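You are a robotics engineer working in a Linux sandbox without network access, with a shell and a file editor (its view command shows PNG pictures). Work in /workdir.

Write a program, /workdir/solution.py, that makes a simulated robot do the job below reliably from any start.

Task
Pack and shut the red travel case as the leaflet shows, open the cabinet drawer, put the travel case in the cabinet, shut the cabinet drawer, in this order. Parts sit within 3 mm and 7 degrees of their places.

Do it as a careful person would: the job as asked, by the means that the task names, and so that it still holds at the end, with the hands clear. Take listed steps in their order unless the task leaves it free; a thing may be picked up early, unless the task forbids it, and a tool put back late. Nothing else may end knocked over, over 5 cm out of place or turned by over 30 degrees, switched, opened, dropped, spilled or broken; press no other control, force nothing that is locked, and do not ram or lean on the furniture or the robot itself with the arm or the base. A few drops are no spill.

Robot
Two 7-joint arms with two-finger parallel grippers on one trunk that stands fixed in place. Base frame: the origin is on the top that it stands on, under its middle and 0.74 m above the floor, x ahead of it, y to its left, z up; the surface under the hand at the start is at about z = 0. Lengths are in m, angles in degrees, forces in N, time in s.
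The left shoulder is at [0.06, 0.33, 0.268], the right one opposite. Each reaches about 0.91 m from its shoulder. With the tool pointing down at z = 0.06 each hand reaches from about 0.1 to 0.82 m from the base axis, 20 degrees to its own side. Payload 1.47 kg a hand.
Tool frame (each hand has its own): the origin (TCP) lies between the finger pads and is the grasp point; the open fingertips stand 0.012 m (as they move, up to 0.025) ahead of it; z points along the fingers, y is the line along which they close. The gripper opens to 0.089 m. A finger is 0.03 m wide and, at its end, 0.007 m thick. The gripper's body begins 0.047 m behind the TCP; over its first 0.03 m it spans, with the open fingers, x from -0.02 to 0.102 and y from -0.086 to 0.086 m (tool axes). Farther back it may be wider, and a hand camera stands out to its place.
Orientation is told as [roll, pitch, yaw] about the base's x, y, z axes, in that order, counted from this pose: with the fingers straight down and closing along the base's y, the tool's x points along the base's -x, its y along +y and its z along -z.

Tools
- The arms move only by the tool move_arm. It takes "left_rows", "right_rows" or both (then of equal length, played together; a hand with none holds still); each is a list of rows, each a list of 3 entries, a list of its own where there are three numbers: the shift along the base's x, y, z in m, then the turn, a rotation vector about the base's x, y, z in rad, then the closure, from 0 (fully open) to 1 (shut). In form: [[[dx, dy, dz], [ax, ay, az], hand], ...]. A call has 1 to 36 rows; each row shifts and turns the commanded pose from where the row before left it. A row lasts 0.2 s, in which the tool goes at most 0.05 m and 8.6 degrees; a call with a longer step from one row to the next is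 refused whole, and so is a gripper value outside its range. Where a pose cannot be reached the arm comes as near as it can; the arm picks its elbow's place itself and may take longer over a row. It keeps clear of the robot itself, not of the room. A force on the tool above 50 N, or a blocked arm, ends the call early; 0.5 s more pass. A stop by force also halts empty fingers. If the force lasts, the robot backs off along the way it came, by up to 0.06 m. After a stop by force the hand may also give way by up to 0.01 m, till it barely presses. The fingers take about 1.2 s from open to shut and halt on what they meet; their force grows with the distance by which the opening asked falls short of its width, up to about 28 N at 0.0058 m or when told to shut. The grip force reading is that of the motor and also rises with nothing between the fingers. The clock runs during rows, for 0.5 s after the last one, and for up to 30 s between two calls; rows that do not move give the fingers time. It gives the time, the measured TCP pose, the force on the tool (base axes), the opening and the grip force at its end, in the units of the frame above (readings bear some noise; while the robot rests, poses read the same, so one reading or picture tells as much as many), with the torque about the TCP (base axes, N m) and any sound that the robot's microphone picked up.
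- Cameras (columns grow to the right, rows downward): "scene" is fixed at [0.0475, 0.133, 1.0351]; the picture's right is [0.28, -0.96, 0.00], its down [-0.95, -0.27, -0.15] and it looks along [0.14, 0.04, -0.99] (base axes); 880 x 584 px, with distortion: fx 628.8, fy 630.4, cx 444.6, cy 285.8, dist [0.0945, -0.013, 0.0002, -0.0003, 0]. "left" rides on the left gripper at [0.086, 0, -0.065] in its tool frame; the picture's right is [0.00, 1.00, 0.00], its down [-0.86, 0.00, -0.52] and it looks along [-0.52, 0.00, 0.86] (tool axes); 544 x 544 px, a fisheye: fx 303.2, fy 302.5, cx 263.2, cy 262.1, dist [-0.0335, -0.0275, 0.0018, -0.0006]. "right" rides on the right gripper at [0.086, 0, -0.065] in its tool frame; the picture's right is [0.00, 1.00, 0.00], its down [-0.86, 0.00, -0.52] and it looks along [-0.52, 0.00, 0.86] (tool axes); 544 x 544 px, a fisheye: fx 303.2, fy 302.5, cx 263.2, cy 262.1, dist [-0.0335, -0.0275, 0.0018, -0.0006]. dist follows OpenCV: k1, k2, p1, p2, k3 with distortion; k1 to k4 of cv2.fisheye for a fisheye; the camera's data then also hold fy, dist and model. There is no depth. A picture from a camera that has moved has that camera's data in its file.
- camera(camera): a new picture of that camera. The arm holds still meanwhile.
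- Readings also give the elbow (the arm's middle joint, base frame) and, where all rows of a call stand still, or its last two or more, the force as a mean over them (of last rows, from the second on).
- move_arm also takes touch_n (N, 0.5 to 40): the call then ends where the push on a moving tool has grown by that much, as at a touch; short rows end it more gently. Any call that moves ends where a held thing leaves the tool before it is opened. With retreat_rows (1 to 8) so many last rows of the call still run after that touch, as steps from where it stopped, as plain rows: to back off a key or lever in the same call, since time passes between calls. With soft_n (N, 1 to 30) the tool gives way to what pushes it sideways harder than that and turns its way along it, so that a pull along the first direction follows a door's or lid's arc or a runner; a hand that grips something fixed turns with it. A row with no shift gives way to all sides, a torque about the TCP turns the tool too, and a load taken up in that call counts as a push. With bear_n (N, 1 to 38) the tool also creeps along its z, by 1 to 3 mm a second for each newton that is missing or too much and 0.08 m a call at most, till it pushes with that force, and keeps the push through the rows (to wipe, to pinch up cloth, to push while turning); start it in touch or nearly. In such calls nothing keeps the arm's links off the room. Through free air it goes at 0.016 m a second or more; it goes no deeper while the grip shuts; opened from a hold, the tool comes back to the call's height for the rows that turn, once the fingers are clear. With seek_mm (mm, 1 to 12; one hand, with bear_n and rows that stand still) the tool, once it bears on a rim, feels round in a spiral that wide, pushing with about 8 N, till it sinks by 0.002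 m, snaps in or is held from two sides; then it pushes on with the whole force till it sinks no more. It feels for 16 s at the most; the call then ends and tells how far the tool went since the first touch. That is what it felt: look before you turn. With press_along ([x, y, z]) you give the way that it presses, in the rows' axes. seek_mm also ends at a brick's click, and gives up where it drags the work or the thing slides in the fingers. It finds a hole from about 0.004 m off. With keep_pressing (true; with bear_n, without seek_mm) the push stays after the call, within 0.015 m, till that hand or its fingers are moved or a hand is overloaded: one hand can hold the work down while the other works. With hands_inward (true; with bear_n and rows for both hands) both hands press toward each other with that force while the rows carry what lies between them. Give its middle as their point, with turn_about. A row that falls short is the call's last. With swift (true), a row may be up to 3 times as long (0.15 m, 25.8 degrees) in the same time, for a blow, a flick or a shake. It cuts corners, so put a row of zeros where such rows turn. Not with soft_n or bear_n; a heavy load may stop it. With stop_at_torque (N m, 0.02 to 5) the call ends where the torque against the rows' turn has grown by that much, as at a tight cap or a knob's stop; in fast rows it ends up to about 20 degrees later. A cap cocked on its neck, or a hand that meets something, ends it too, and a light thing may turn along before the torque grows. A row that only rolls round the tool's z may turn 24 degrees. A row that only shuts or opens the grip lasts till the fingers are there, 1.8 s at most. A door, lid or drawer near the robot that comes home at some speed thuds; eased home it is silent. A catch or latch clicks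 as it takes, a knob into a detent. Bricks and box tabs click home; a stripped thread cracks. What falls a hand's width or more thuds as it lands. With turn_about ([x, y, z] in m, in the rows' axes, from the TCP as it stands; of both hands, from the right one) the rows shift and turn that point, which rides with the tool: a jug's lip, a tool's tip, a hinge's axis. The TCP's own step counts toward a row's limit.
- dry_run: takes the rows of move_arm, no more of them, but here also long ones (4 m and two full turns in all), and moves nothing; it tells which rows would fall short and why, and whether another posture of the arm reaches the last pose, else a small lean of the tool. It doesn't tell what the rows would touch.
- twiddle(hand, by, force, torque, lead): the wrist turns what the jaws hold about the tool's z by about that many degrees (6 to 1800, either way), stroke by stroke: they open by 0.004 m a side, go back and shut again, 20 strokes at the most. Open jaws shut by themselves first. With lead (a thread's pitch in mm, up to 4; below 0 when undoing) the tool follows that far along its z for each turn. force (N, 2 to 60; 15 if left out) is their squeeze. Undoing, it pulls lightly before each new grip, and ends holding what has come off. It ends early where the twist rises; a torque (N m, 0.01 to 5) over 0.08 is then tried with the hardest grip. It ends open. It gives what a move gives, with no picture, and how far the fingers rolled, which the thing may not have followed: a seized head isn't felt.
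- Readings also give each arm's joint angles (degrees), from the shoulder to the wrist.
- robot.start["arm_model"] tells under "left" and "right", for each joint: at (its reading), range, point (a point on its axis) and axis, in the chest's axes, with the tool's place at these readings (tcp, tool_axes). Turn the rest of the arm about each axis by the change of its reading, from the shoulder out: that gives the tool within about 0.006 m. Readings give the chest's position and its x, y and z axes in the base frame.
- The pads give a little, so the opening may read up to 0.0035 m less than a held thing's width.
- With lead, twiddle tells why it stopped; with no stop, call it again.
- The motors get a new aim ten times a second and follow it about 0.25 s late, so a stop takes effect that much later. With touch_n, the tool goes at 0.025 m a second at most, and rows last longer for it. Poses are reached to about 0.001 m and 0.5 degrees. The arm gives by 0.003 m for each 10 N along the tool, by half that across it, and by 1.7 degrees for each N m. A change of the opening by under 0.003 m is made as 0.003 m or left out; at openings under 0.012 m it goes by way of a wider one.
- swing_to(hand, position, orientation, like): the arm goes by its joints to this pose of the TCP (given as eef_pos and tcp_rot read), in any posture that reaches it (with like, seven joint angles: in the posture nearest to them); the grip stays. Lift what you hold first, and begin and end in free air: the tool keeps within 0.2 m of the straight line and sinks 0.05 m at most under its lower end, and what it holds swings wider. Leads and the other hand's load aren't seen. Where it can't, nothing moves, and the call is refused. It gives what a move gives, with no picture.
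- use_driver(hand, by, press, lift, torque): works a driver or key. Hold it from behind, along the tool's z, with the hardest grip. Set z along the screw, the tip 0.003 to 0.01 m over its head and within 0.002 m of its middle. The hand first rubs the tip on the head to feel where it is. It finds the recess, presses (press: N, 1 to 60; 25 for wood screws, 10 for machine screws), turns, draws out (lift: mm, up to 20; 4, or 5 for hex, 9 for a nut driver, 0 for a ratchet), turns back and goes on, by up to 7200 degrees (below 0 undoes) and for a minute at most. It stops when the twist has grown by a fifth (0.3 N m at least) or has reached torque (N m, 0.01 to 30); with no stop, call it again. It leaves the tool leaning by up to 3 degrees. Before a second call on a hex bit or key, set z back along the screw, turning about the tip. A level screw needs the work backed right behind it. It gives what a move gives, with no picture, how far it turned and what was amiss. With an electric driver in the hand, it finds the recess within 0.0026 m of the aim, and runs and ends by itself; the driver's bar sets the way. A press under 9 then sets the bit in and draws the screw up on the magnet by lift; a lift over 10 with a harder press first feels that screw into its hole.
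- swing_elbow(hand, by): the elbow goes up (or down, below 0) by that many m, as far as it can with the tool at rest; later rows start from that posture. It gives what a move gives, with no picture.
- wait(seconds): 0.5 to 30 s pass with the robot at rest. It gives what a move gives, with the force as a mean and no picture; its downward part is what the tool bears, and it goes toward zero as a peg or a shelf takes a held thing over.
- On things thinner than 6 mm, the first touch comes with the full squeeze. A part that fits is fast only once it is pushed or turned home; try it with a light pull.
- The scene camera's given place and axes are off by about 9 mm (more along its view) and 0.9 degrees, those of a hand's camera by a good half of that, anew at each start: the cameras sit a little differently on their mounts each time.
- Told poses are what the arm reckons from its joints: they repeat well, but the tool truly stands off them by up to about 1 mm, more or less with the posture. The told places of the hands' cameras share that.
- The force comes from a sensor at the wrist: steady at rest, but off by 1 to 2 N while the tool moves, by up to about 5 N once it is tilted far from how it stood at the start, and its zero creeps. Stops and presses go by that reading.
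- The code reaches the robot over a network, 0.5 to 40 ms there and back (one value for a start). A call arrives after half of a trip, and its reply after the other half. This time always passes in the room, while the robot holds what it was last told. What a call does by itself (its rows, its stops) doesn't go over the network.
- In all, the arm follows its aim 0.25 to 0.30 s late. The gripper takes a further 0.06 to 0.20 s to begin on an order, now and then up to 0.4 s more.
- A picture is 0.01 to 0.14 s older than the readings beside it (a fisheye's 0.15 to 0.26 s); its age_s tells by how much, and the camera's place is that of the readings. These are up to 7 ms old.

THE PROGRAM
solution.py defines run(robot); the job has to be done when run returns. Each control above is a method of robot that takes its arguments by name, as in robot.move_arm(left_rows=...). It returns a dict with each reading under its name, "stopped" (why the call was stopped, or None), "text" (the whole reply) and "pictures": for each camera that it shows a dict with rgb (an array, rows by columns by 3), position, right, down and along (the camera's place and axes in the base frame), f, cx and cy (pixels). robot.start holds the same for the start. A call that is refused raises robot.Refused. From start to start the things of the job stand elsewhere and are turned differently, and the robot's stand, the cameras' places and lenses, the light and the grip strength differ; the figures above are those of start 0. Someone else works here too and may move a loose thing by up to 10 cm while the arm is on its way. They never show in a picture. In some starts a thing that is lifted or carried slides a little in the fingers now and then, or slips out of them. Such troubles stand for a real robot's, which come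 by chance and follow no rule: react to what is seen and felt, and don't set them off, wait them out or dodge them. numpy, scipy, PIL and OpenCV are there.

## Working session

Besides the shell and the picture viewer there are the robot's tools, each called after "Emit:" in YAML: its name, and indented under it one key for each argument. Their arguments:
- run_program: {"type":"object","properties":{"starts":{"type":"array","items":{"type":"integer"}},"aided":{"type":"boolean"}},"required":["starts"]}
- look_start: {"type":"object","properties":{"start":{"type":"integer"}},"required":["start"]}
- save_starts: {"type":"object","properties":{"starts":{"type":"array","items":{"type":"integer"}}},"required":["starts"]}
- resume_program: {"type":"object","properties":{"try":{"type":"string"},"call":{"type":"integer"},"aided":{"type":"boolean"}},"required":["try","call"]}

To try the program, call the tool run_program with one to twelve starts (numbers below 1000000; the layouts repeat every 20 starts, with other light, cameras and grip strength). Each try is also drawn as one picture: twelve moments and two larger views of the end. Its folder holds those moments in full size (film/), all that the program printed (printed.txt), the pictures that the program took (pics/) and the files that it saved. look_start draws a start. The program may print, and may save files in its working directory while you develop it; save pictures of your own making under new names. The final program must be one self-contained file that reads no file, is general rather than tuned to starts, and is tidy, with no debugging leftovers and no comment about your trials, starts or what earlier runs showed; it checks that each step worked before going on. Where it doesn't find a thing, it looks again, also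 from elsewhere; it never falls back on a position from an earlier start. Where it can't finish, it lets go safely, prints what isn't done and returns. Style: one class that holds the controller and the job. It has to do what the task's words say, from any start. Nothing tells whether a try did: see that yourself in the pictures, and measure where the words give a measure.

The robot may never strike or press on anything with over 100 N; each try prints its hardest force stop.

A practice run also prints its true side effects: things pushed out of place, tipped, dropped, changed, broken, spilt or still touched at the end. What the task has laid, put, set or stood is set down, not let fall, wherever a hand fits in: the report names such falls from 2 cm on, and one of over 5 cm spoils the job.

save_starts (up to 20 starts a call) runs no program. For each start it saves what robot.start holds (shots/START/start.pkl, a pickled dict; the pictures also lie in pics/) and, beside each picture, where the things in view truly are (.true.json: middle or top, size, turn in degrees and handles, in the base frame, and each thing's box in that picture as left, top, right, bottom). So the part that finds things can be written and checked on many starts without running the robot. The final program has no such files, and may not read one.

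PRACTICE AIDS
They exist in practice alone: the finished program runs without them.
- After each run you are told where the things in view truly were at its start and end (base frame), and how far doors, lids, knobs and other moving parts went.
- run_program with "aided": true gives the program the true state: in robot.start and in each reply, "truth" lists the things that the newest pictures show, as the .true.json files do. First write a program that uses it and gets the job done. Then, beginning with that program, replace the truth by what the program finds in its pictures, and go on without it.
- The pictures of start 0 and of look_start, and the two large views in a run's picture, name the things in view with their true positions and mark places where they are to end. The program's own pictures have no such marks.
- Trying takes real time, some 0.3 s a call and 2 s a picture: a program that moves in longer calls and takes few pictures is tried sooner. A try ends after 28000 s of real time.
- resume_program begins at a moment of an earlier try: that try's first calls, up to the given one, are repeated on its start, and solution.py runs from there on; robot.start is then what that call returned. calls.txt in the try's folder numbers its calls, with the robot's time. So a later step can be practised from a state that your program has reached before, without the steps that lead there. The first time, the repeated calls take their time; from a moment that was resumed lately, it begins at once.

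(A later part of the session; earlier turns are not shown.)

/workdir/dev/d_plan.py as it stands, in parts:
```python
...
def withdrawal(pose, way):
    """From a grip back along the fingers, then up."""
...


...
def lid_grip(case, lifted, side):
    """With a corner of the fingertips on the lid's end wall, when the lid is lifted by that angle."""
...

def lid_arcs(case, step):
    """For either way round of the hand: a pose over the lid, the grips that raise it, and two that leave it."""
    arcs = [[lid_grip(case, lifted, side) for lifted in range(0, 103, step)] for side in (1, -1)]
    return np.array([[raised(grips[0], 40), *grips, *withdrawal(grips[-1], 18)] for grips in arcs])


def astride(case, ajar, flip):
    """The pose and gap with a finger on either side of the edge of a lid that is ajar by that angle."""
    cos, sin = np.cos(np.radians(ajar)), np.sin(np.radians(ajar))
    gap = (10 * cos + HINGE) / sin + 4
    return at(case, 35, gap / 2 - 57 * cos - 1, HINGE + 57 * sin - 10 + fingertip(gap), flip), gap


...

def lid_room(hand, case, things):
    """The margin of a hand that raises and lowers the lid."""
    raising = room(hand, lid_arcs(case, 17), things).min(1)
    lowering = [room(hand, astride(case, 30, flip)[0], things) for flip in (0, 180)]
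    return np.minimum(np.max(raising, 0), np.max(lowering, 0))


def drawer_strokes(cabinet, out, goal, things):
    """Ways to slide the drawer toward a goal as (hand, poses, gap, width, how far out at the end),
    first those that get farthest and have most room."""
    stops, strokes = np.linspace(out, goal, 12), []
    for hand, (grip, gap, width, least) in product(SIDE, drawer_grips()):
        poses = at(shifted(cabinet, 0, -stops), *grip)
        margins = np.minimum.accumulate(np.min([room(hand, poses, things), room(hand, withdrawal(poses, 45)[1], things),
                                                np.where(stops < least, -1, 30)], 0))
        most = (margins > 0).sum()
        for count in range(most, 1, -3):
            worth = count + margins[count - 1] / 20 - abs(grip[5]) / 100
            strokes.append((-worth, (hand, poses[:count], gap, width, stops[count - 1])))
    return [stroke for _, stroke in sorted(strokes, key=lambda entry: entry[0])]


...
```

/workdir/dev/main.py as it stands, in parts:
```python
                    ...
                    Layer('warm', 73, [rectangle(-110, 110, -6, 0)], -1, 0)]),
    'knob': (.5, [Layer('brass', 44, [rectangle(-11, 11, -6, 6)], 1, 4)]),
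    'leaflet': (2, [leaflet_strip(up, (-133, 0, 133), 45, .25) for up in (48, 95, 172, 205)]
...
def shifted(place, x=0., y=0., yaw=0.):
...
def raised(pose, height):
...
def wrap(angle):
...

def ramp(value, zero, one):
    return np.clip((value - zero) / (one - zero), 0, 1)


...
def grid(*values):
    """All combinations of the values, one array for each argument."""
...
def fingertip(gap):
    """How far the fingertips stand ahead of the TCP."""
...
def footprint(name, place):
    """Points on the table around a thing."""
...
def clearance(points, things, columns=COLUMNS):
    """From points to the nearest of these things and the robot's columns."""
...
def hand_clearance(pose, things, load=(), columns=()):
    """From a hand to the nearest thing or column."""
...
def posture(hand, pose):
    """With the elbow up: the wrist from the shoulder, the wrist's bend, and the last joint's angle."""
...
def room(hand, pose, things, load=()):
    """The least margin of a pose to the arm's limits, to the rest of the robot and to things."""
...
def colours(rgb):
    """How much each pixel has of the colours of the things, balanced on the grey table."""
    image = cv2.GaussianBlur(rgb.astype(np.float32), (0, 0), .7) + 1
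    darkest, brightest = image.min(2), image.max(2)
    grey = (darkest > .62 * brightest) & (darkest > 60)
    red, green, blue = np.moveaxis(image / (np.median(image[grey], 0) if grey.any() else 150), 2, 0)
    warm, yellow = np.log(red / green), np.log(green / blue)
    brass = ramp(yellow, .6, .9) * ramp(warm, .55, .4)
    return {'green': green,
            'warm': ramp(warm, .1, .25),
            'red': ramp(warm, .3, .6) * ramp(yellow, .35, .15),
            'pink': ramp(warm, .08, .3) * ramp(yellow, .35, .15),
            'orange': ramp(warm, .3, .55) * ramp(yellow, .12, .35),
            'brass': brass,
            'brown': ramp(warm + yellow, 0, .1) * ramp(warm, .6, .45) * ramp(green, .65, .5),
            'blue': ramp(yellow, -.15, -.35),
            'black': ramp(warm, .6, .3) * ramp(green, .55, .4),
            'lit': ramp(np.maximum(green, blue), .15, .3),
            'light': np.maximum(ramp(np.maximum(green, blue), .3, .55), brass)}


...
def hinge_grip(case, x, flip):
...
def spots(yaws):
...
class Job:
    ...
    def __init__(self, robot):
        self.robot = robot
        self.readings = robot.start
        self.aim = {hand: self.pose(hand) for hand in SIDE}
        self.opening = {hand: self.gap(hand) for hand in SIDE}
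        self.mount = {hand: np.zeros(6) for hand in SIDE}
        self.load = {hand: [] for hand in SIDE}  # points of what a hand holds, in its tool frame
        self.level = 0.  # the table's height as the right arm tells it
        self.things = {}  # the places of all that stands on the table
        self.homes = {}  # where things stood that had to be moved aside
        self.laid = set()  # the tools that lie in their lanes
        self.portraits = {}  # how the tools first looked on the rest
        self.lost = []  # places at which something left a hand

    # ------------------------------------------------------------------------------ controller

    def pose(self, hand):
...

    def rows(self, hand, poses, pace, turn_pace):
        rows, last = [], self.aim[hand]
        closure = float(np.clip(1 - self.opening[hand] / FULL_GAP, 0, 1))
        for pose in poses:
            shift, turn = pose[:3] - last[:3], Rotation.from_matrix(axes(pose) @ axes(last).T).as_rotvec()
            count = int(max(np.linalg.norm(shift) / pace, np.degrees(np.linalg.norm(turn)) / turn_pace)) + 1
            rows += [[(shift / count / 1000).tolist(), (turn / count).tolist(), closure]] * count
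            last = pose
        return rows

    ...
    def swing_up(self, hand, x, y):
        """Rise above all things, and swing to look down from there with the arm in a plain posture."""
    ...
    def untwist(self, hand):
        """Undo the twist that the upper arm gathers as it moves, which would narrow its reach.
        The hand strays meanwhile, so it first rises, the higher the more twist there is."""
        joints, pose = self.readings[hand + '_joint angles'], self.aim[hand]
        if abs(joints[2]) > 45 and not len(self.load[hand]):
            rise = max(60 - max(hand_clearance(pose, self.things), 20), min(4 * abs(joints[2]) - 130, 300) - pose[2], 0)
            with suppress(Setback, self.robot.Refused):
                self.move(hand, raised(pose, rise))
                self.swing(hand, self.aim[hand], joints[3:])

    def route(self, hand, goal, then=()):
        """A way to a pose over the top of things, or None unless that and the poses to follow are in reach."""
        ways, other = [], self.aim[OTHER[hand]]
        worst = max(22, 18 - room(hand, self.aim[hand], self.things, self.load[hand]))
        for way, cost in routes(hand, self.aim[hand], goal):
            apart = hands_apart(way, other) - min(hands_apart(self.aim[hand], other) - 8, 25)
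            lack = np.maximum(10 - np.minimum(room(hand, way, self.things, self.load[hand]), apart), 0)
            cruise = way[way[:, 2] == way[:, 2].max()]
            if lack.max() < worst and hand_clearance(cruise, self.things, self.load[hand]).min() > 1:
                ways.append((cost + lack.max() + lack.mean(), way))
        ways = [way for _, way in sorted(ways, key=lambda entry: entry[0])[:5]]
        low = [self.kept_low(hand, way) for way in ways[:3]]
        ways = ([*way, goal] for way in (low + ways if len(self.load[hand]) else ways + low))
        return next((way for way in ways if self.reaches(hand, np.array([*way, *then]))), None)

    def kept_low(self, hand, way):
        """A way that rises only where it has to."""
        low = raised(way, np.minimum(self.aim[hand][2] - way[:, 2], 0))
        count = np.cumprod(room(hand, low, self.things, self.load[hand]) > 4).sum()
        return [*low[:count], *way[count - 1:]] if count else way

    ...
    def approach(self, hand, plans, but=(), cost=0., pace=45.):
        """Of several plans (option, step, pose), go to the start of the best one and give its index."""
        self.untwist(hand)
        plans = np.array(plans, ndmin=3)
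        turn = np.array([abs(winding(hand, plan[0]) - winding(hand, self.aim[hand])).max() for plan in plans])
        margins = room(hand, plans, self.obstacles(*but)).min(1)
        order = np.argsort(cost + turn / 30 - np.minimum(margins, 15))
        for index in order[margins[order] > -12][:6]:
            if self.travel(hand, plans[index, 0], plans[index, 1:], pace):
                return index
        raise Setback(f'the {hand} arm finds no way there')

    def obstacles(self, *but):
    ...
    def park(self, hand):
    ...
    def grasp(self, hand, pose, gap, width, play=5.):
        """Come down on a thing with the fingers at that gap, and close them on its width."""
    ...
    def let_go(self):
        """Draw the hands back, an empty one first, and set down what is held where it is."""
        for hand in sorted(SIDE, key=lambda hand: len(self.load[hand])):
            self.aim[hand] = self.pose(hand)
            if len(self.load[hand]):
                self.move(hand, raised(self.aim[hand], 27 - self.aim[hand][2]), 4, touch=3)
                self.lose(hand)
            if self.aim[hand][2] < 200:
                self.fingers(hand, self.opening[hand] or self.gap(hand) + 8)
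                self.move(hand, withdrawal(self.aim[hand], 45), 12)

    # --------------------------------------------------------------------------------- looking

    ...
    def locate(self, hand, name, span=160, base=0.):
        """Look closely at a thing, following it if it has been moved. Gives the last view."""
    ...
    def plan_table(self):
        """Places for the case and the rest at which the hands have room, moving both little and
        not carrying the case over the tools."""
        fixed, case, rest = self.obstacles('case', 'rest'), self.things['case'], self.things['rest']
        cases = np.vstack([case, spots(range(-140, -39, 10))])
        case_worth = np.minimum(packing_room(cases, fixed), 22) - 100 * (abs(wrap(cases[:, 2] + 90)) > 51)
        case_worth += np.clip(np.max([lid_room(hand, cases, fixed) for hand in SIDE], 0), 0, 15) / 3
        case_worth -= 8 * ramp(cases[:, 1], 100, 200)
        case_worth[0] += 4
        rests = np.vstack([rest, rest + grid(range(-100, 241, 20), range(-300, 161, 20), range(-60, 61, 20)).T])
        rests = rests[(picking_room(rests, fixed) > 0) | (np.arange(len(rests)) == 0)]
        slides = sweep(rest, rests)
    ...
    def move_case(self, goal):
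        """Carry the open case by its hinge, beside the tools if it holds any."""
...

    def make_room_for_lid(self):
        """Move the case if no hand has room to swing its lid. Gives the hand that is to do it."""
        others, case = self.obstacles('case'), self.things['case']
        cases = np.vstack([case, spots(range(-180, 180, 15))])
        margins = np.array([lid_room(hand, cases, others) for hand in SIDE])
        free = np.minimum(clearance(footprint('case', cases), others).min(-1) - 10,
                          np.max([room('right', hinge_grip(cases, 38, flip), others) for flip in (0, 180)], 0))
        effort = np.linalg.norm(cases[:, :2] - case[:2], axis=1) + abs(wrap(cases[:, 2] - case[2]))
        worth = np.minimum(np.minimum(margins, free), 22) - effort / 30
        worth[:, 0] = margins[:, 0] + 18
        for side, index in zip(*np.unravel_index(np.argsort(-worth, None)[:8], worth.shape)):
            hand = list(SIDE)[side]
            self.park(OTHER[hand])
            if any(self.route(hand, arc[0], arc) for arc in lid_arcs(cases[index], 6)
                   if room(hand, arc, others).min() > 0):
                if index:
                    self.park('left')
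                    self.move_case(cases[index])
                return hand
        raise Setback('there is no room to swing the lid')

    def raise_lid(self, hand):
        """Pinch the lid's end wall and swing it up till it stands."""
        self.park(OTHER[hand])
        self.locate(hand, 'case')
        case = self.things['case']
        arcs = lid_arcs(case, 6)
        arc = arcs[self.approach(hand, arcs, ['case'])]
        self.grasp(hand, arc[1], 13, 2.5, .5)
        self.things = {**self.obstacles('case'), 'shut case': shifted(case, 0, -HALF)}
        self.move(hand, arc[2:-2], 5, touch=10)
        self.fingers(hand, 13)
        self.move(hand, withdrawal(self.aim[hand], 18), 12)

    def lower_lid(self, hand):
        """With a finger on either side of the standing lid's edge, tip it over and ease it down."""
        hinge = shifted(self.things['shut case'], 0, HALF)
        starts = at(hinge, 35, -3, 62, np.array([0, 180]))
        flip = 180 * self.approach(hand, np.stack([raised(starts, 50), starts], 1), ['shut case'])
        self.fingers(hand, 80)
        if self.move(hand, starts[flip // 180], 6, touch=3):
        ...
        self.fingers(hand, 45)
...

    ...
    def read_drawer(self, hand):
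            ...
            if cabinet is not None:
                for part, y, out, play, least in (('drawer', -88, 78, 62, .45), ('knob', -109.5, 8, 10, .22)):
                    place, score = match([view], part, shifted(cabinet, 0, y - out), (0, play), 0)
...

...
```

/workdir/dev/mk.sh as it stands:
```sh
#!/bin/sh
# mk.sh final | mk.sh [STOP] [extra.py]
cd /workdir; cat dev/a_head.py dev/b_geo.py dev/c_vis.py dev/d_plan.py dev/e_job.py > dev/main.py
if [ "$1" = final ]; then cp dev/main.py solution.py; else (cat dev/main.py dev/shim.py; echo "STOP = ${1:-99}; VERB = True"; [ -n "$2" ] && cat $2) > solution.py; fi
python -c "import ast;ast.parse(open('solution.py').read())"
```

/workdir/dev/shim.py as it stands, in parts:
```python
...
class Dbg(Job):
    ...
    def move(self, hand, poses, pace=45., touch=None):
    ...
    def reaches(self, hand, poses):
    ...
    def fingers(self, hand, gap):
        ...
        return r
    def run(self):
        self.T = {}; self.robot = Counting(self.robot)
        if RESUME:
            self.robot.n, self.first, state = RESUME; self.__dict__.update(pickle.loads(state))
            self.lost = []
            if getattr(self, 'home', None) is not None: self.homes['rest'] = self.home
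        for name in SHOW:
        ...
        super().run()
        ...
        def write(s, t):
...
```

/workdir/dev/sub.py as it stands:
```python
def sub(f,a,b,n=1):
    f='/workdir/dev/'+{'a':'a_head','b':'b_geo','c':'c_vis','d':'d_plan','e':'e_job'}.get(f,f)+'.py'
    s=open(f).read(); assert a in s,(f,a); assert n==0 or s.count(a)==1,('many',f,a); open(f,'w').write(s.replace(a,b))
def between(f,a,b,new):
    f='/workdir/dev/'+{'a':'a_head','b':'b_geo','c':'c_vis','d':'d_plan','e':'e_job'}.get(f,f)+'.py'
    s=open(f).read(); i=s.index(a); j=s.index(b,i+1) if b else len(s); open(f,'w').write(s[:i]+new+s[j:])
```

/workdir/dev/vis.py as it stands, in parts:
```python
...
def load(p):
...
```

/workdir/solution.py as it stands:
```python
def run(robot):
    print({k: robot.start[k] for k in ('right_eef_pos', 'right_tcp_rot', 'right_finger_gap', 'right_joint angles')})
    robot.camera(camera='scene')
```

```bash
cd /workdir && python - <<'EOF'
exec(open('dev/sub.py').read())
# knob colour
sub('c',"""    brass = ramp(yellow, .6, .9) * ramp(warm, .55, .4)
""","""    brass = ramp(yellow, .6, .9) * ramp(warm, .55, .4)
""")
sub('c',"""            'brass': brass,
""","""            'brass': brass,
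            'golden': ramp(yellow - warm, .15, .4),
""")
sub('a',"Layer('brass', 44,","Layer('golden', 44,")
sub('e',"('knob', -109.5, 8, 10, .22)","('knob', -109.5, 8, 10, .25)")
# open fingers
sub('e','''    def rows(self, hand, poses, pace, turn_pace):''','''    def bulk(self, hand):
        """The outer corners of the fingertips and the points of what they hold, in the tool frame."""
        half, tip = self.opening[hand] / 2 + FINGER, fingertip(self.opening[hand])
        return [*product((15, -15), (half, -half), [tip]), *self.load[hand]]

    def rows(self, hand, poses, pace, turn_pace):''')
sub('e','''        ways, other = [], self.aim[OTHER[hand]]
        worst = max(22, 18 - room(hand, self.aim[hand], self.things, self.load[hand]))
''','''        ways, other, bulk = [], self.aim[OTHER[hand]], self.bulk(hand)
        worst = max(22, 18 - room(hand, self.aim[hand], self.things, bulk))
''')
sub('e',"np.minimum(room(hand, way, self.things, self.load[hand]), apart)","np.minimum(room(hand, way, self.things, bulk), apart)")
sub('e',"hand_clearance(cruise, self.things, self.load[hand])","hand_clearance(cruise, self.things, bulk)")
sub('e',"room(hand, low, self.things, self.load[hand]) > 4","room(hand, low, self.things, self.bulk(hand)) > 4")
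sub('e','''        margins = room(hand, plans, self.obstacles(*but)).min(1)
''','''        margins = np.minimum(room(hand, plans, self.obstacles(*but)).min(1),
                             hand_clearance(plans[:, 0], self.obstacles(*but), self.bulk(hand)[:4], COLUMNS))
''')
sub('e',"60 - max(hand_clearance(pose, self.things), 20)","60 - max(hand_clearance(pose, self.things, self.bulk(hand)), 20)")
# lid
between('d','def lid_arcs(case, step):','def astride(','''def lid_arcs(case, step):
    """For either way round of the hand: a nearly upright pose over the lid, a leaning one, the grips
    that raise the lid, and two poses that leave it."""
    arcs = [[lid_grip(case, lifted, side) for lifted in range(0, 103, step)] for side in (1, -1)]
    return np.array([[raised(grips[0], 80) * [1, 1, 1, 1, .3, 1], raised(grips[0], 40), *grips,
                      *withdrawal(grips[-1], 18)] for grips in arcs])


''')
between('d','def lid_room(hand, case, things):','def drawer_strokes(','''def arc_room(hand, arcs, things):
    """The margin along a lid's arcs, in which the wrist must not get in front of the other arm."""
    wrists = posture(hand, arcs)[0] + SHOULDER[hand]
    return np.minimum(room(hand, arcs, things), (wrists[..., 0] + SIDE[hand] * wrists[..., 1]) / 2).min(1)


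def lid_room(hand, case, things):
    """The margin of a hand that raises and lowers the lid."""
    lowering = [room(hand, astride(case, 30, flip)[0], things) for flip in (0, 180)]
    return np.minimum(arc_room(hand, lid_arcs(case, 17), things).max(0), np.max(lowering, 0))


''')
sub('e',"np.clip(np.max([lid_room(hand, cases, fixed) for hand in SIDE], 0), 0, 15) / 3","np.clip(np.max([lid_room(hand, cases, fixed) for hand in SIDE], 0), 0, 20) / 3")
EOF
grep -n "def between" -A6 dev/sub.py; grep -n "def sub" -A3 dev/sub.py; grep -n "def lid_arcs" -A10 dev/d_plan.py
```

```text
4:def between(f,a,b,new):
5-    f='/workdir/dev/'+{'a':'a_head','b':'b_geo','c':'c_vis','d':'d_plan','e':'e_job'}.get(f,f)+'.py'
6-    s=open(f).read(); i=s.index(a); j=s.index(b,i+1) if b else len(s); open(f,'w').write(s[:i]+new+s[j:])
1:def sub(f,a,b,n=1):
2-    f='/workdir/dev/'+{'a':'a_head','b':'b_geo','c':'c_vis','d':'d_plan','e':'e_job'}.get(f,f)+'.py'
3-    s=open(f).read(); assert a in s,(f,a); assert n==0 or s.count(a)==1,('many',f,a); open(f,'w').write(s.replace(a,b))
4-def between(f,a,b,new):
57:def lid_arcs(case, step):
58-    """For either way round of the hand: a nearly upright pose over the lid, a leaning one, the grips
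59-    that raise the lid, and two poses that leave it."""
60-    arcs = [[lid_grip(case, lifted, side) for lifted in range(0, 103, step)] for side in (1, -1)]
61-    return np.array([[raised(grips[0], 80) * [1, 1, 1, 1, .3, 1], raised(grips[0], 40), *grips,
62-                      *withdrawal(grips[-1], 18)] for grips in arcs])
63-
64-
65-def astride(case, ajar, flip):
66-    """The pose and gap with a finger on either side of the edge of a lid that is ajar by that angle."""
67-    cos, sin = np.cos(np.radians(ajar)), np.sin(np.radians(ajar))
```

```bash
cd /workdir && python - <<'EOF'
exec(open('dev/sub.py').read())
between('e','    def make_room_for_lid(self):','    def lower_lid(','''    def make_room_for_lid(self):
        """Move the case unless a hand has good room to swing its lid, and that has not failed there
        again and again. Gives the hand that is to do it."""
        others, case = self.obstacles('case'), self.things['case']
        cases = np.vstack([case, spots(range(-180, 180, 15))])
        free = np.minimum(clearance(footprint('case', cases), others).min(-1) - 10,
                          np.max([room('right', hinge_grip(cases, 38, flip), others) for flip in (0, 180)], 0))
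        free[0] = np.inf
        worth = np.minimum([lid_room(hand, cases, others) for hand in SIDE], np.minimum(free, 22))
        worth -= remoteness(cases, case) / 30 + sum(5 * (remoteness(cases, place) < 40) for place in self.swung)
        worth[:, 0] += 5
        for side, index in zip(*np.unravel_index(np.argsort(-worth, None)[:8], worth.shape)):
            hand, arcs = list(SIDE)[side], lid_arcs(cases[index], 6)
            self.park(OTHER[hand])
            self.untwist(hand)
            if any(self.route(hand, arc[0], arc) for arc in arcs[arc_room(hand, arcs, others) > 0]):
                if index:
                    self.park('left')
                    self.move_case(cases[index])
                return hand
        raise Setback('there is no room to swing the lid')

    def raise_lid(self, hand):
        """Pinch the lid's end wall and swing it up till it stands. The hand turns before it leans,
        since both at once would fling the elbow aside."""
        self.park(OTHER[hand])
        self.locate(hand, 'case')
        case = self.things['case']
        self.swung.append(case)
        arcs = lid_arcs(case, 6)
        arc = arcs[self.approach(hand, arcs, ['case'], -np.minimum(arc_room(hand, arcs, self.obstacles('case')), 22))]
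        self.fingers(hand, 13)
        self.approach(hand, arc[1:], ['case'])
        self.grasp(hand, arc[2], 13, 2.5, .5)
        self.things = {**self.obstacles('case'), 'shut case': shifted(case, 0, -HALF)}
        self.move(hand, arc[3:-2], 5, touch=10)
        self.fingers(hand, 13)
        self.move(hand, withdrawal(self.aim[hand], 18), 12)

''')
sub('e','''        self.lost = []  # places at which something left a hand
''','''        self.lost = []  # places at which something left a hand
        self.swung = []  # places of the case at which a hand set out to swing its lid
''')
sub('b','''def ramp(value, zero, one):''','''def remoteness(places, place):
    """How far places are from one, a degree counting as much as a millimetre."""
    return np.linalg.norm(places[..., :2] - place[:2], axis=-1) + abs(wrap(places[..., 2] - place[2]))


def ramp(value, zero, one):''')
sub('e','''                self.move(hand, withdrawal(self.aim[hand], 45), 12)

''','''                self.back_off(hand)

    def back_off(self, hand):
        """Draw a hand back along its fingers and up. If the arm can't, take the roomiest steps that it can."""
        try:
            self.move(hand, withdrawal(self.aim[hand], 45), 12)
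        except Setback:
            x, y, rise, lean = grid((0, 35, -35), (0, 35, -35), (10, 40), (1, .7))
            for _ in range(3):
                now = self.aim[hand]
                poses = at(now[[0, 1, 3]], x, y, now[2] + rise, 0, *np.outer(now[4:], lean))
                poses = poses[np.argsort(-room(hand, poses, self.things, self.bulk(hand)) - rise / 2)]
                self.move(hand, next((pose for pose in poses if self.reaches(hand, pose[None])), now), 12, touch=5)

''')
sub('e','''                    with suppress(Setback, self.robot.Refused):
                        self.let_go()
                        for hand in SIDE if attempt % 2 else ():
                            self.swing_up(hand, 370, 330 * SIDE[hand])
''','''                    self.recover(attempt % 2)
''')
sub('e','''    def run(self):
''','''    def recover(self, afresh):
        """Let go after a setback and, to start afresh, bring both arms into a plain posture."""
        swings = [partial(self.swing_up, hand, 370, 330 * SIDE[hand]) for hand in SIDE if afresh]
        for action in [self.let_go, *swings]:
            with suppress(Setback, self.robot.Refused):
                action()

    def run(self):
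''')
s=open('dev/shim.py').read()
s=s.replace("            self.lost = []\n","            self.lost = []; self.swung = []\n")
open('dev/shim.py','w').write(s)
EOF
echo "JOINTS = True" > dev/extra.py; python dev/rs.py 74_68 12 13 1
```

```text
074_start68 799
```

Emit:
resume_program:
  try: "074_start68"
  call: 799
  aided: true

```text
start 68: the program ran to its end; ended at 1211 s after 64 calls; force stops 0; side effects: none; picture: runs/079_start68/film.png
truly, at the start (base frame, m): travel case middle [0.304, -0.028, 0.007], turned -74.0 degrees; knurled cuticle pusher middle [0.235, -0.201, 0.02], turned -83.0 degrees; brass ear pick middle [0.33, -0.189, 0.02], turned -83.0 degrees; pocket nail file middle [0.266, -0.197, 0.02], turned -83.0 degrees; fingernail clipper middle [0.203, -0.205, 0.021], turned -83.0 degrees; slant tweezers middle [0.362, -0.185, 0.021], turned -83.0 degrees; toenail clipper middle [0.298, -0.193, 0.022], turned -83.0 degrees; cabinet drawer middle [0.401, 0.362, 0.034], slid to 0.0 (shut 0.0, open 0.135); manicure leaflet middle [0.534, -0.071, 0.133], turned -81.0 degrees; knurled cuticle pusher elastic middle [0.37, 0.013, 0.009], slid to -0.0 (shut 0.0, open 0.004); travel case lid middle [0.36, -0.012, 0.004], turned to 180.0 degrees (shut 0.0, open 180.0); brass ear pick elastic middle [0.354, 0.009, 0.009], slid to -0.0 (shut 0.0, open 0.004); pocket nail file elastic middle [0.338, 0.004, 0.009], slid to -0.0 (shut 0.0, open 0.004); fingernail clipper elastic middle [0.315, -0.002, 0.007], slid to -0.0 (shut 0.0, open 0.004); one drawer cabinet middle [0.429, 0.356, 0.046], turned -102.0 degrees; slant tweezers elastic middle [0.299, -0.006, 0.007], slid to -0.0 (shut 0.0, open 0.004)
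truly, at the end (base frame, m): travel case middle [0.254, 0.061, 0.007], turned -126.0 degrees; knurled cuticle pusher middle [0.252, 0.09, 0.018], turned -124.0 degrees; brass ear pick middle [0.266, 0.078, 0.018], turned -125.0 degrees; pocket nail file middle [0.279, 0.07, 0.018], turned -126.0 degrees; fingernail clipper middle [0.279, 0.068, 0.008], turned -126.0 degrees; slant tweezers middle [0.266, 0.078, 0.007], turned -125.0 degrees; toenail clipper middle [0.253, 0.088, 0.009], turned -125.0 degrees; cabinet drawer middle [0.401, 0.362, 0.034], slid to 0.0 (shut 0.0, open 0.135); travel case lid middle [0.254, 0.061, 0.023], turned to -0.0 degrees (shut 0.0, open 180.0); brass ear pick elastic middle [0.267, 0.079, 0.018], slid to 0.0003 (shut 0.0, open 0.004); knurled cuticle pusher elastic middle [0.253, 0.089, 0.018], slid to 0.0003 (shut 0.0, open 0.004); pocket nail file elastic middle [0.28, 0.07, 0.018], slid to 0.0003 (shut 0.0, open 0.004); toenail clipper elastic middle [0.254, 0.089, 0.008], slid to 0.0004 (shut 0.0, open 0.004); slant tweezers elastic middle [0.267, 0.079, 0.008], slid to 0.0004 (shut 0.0, open 0.004); fingernail clipper elastic middle [0.28, 0.07, 0.008], slid to 0.0003 (shut 0.0, open 0.004); tool rest middle [0.322, -0.156, 0.009], turned -103.0 degrees
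truly, parts that move: cabinet drawer slides from 0 (shut) to 135 (open) mm: 0 at the start, 0 to 0 on the way, 0 at the end; knurled cuticle pusher elastic slides from 0 (shut) to 4 (open) mm: -0 at the start, -0 to 0.3 on the way, 0.3 at the end; travel case lid turns from 0 (shut) to 180 (open) degrees: 180 at the start, -0 to 180 on the way, -0 at the end; brass ear pick elastic slides from 0 (shut) to 4 (open) mm: -0 at the start, -0 to 0.3 on the way, 0.3 at the end; pocket nail file elastic slides from 0 (shut) to 4 (open) mm: -0 at the start, -0 to 0.3 on the way, 0.3 at the end; fingernail clipper elastic slides from 0 (shut) to 4 (open) mm: -0 at the start, -0 to 0.3 on the way, 0.3 at the end; slant tweezers elastic slides from 0 (shut) to 4 (open) mm: -0 at the start, -0 to 0.4 on the way, 0.4 at the end; toenail clipper elastic slides from 0 (shut) to 4 (open) mm: 0.4 at the start, 0.4 to 0.4 on the way, 0.4 at the end
shut the case: the left arm finds no way there
shut the case: the left arm finds no way there
Done.
```

```bash
cd /workdir && ls && ls dev && wc -l dev/[a-e]_*.py && cat dev/mk.sh && cat dev/extra.py
```

```text
dev
pics
runs
shots
solution.py
start0
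v
a_head.py
b_geo.py
base.py
c_vis.py
chk.py
col.py
d_plan.py
e1.py
e10.py
e11.py
e12.py
e13.py
e14.py
e15.py
e16.py
e2.py
e3.py
e4.py
e5.py
e6.py
e7.py
e8.py
e9.py
e_job.py
extra.py
fit1.py
fk.py
inh.py
lay.py
lg.sh
lies.py
main.py
mk.sh
pk.sh
plan0.py
plan1.py
rec.sh
rs.py
sh.py
shim.py
stray.py
sub.py
t1.py
t10.py
t11.py
t12.py
t13.py
t14.py
t15.py
t16.py
t17.py
t18.py
t19.py
t2.py
t20.py
t21.py
t3.py
t4.py
t5.py
t6.py
t7.py
t8.py
t9.py
two.py
vis.py
x_casedrop.py
x_drop.py
x_droptest.py
x_pics.py
  127 dev/a_head.py
  191 dev/b_geo.py
  239 dev/c_vis.py
  151 dev/d_plan.py
  985 dev/e_job.py
 1693 total
#!/bin/sh
# mk.sh final | mk.sh [STOP] [extra.py]
cd /workdir; cat dev/a_head.py dev/b_geo.py dev/c_vis.py dev/d_plan.py dev/e_job.py > dev/main.py
if [ "$1" = final ]; then cp dev/main.py solution.py; else (cat dev/main.py dev/shim.py; echo "STOP = ${1:-99}; VERB = True"; [ -n "$2" ] && cat $2) > solution.py; fi
python -c "import ast;ast.parse(open('solution.py').read())"
JOINTS = True
```

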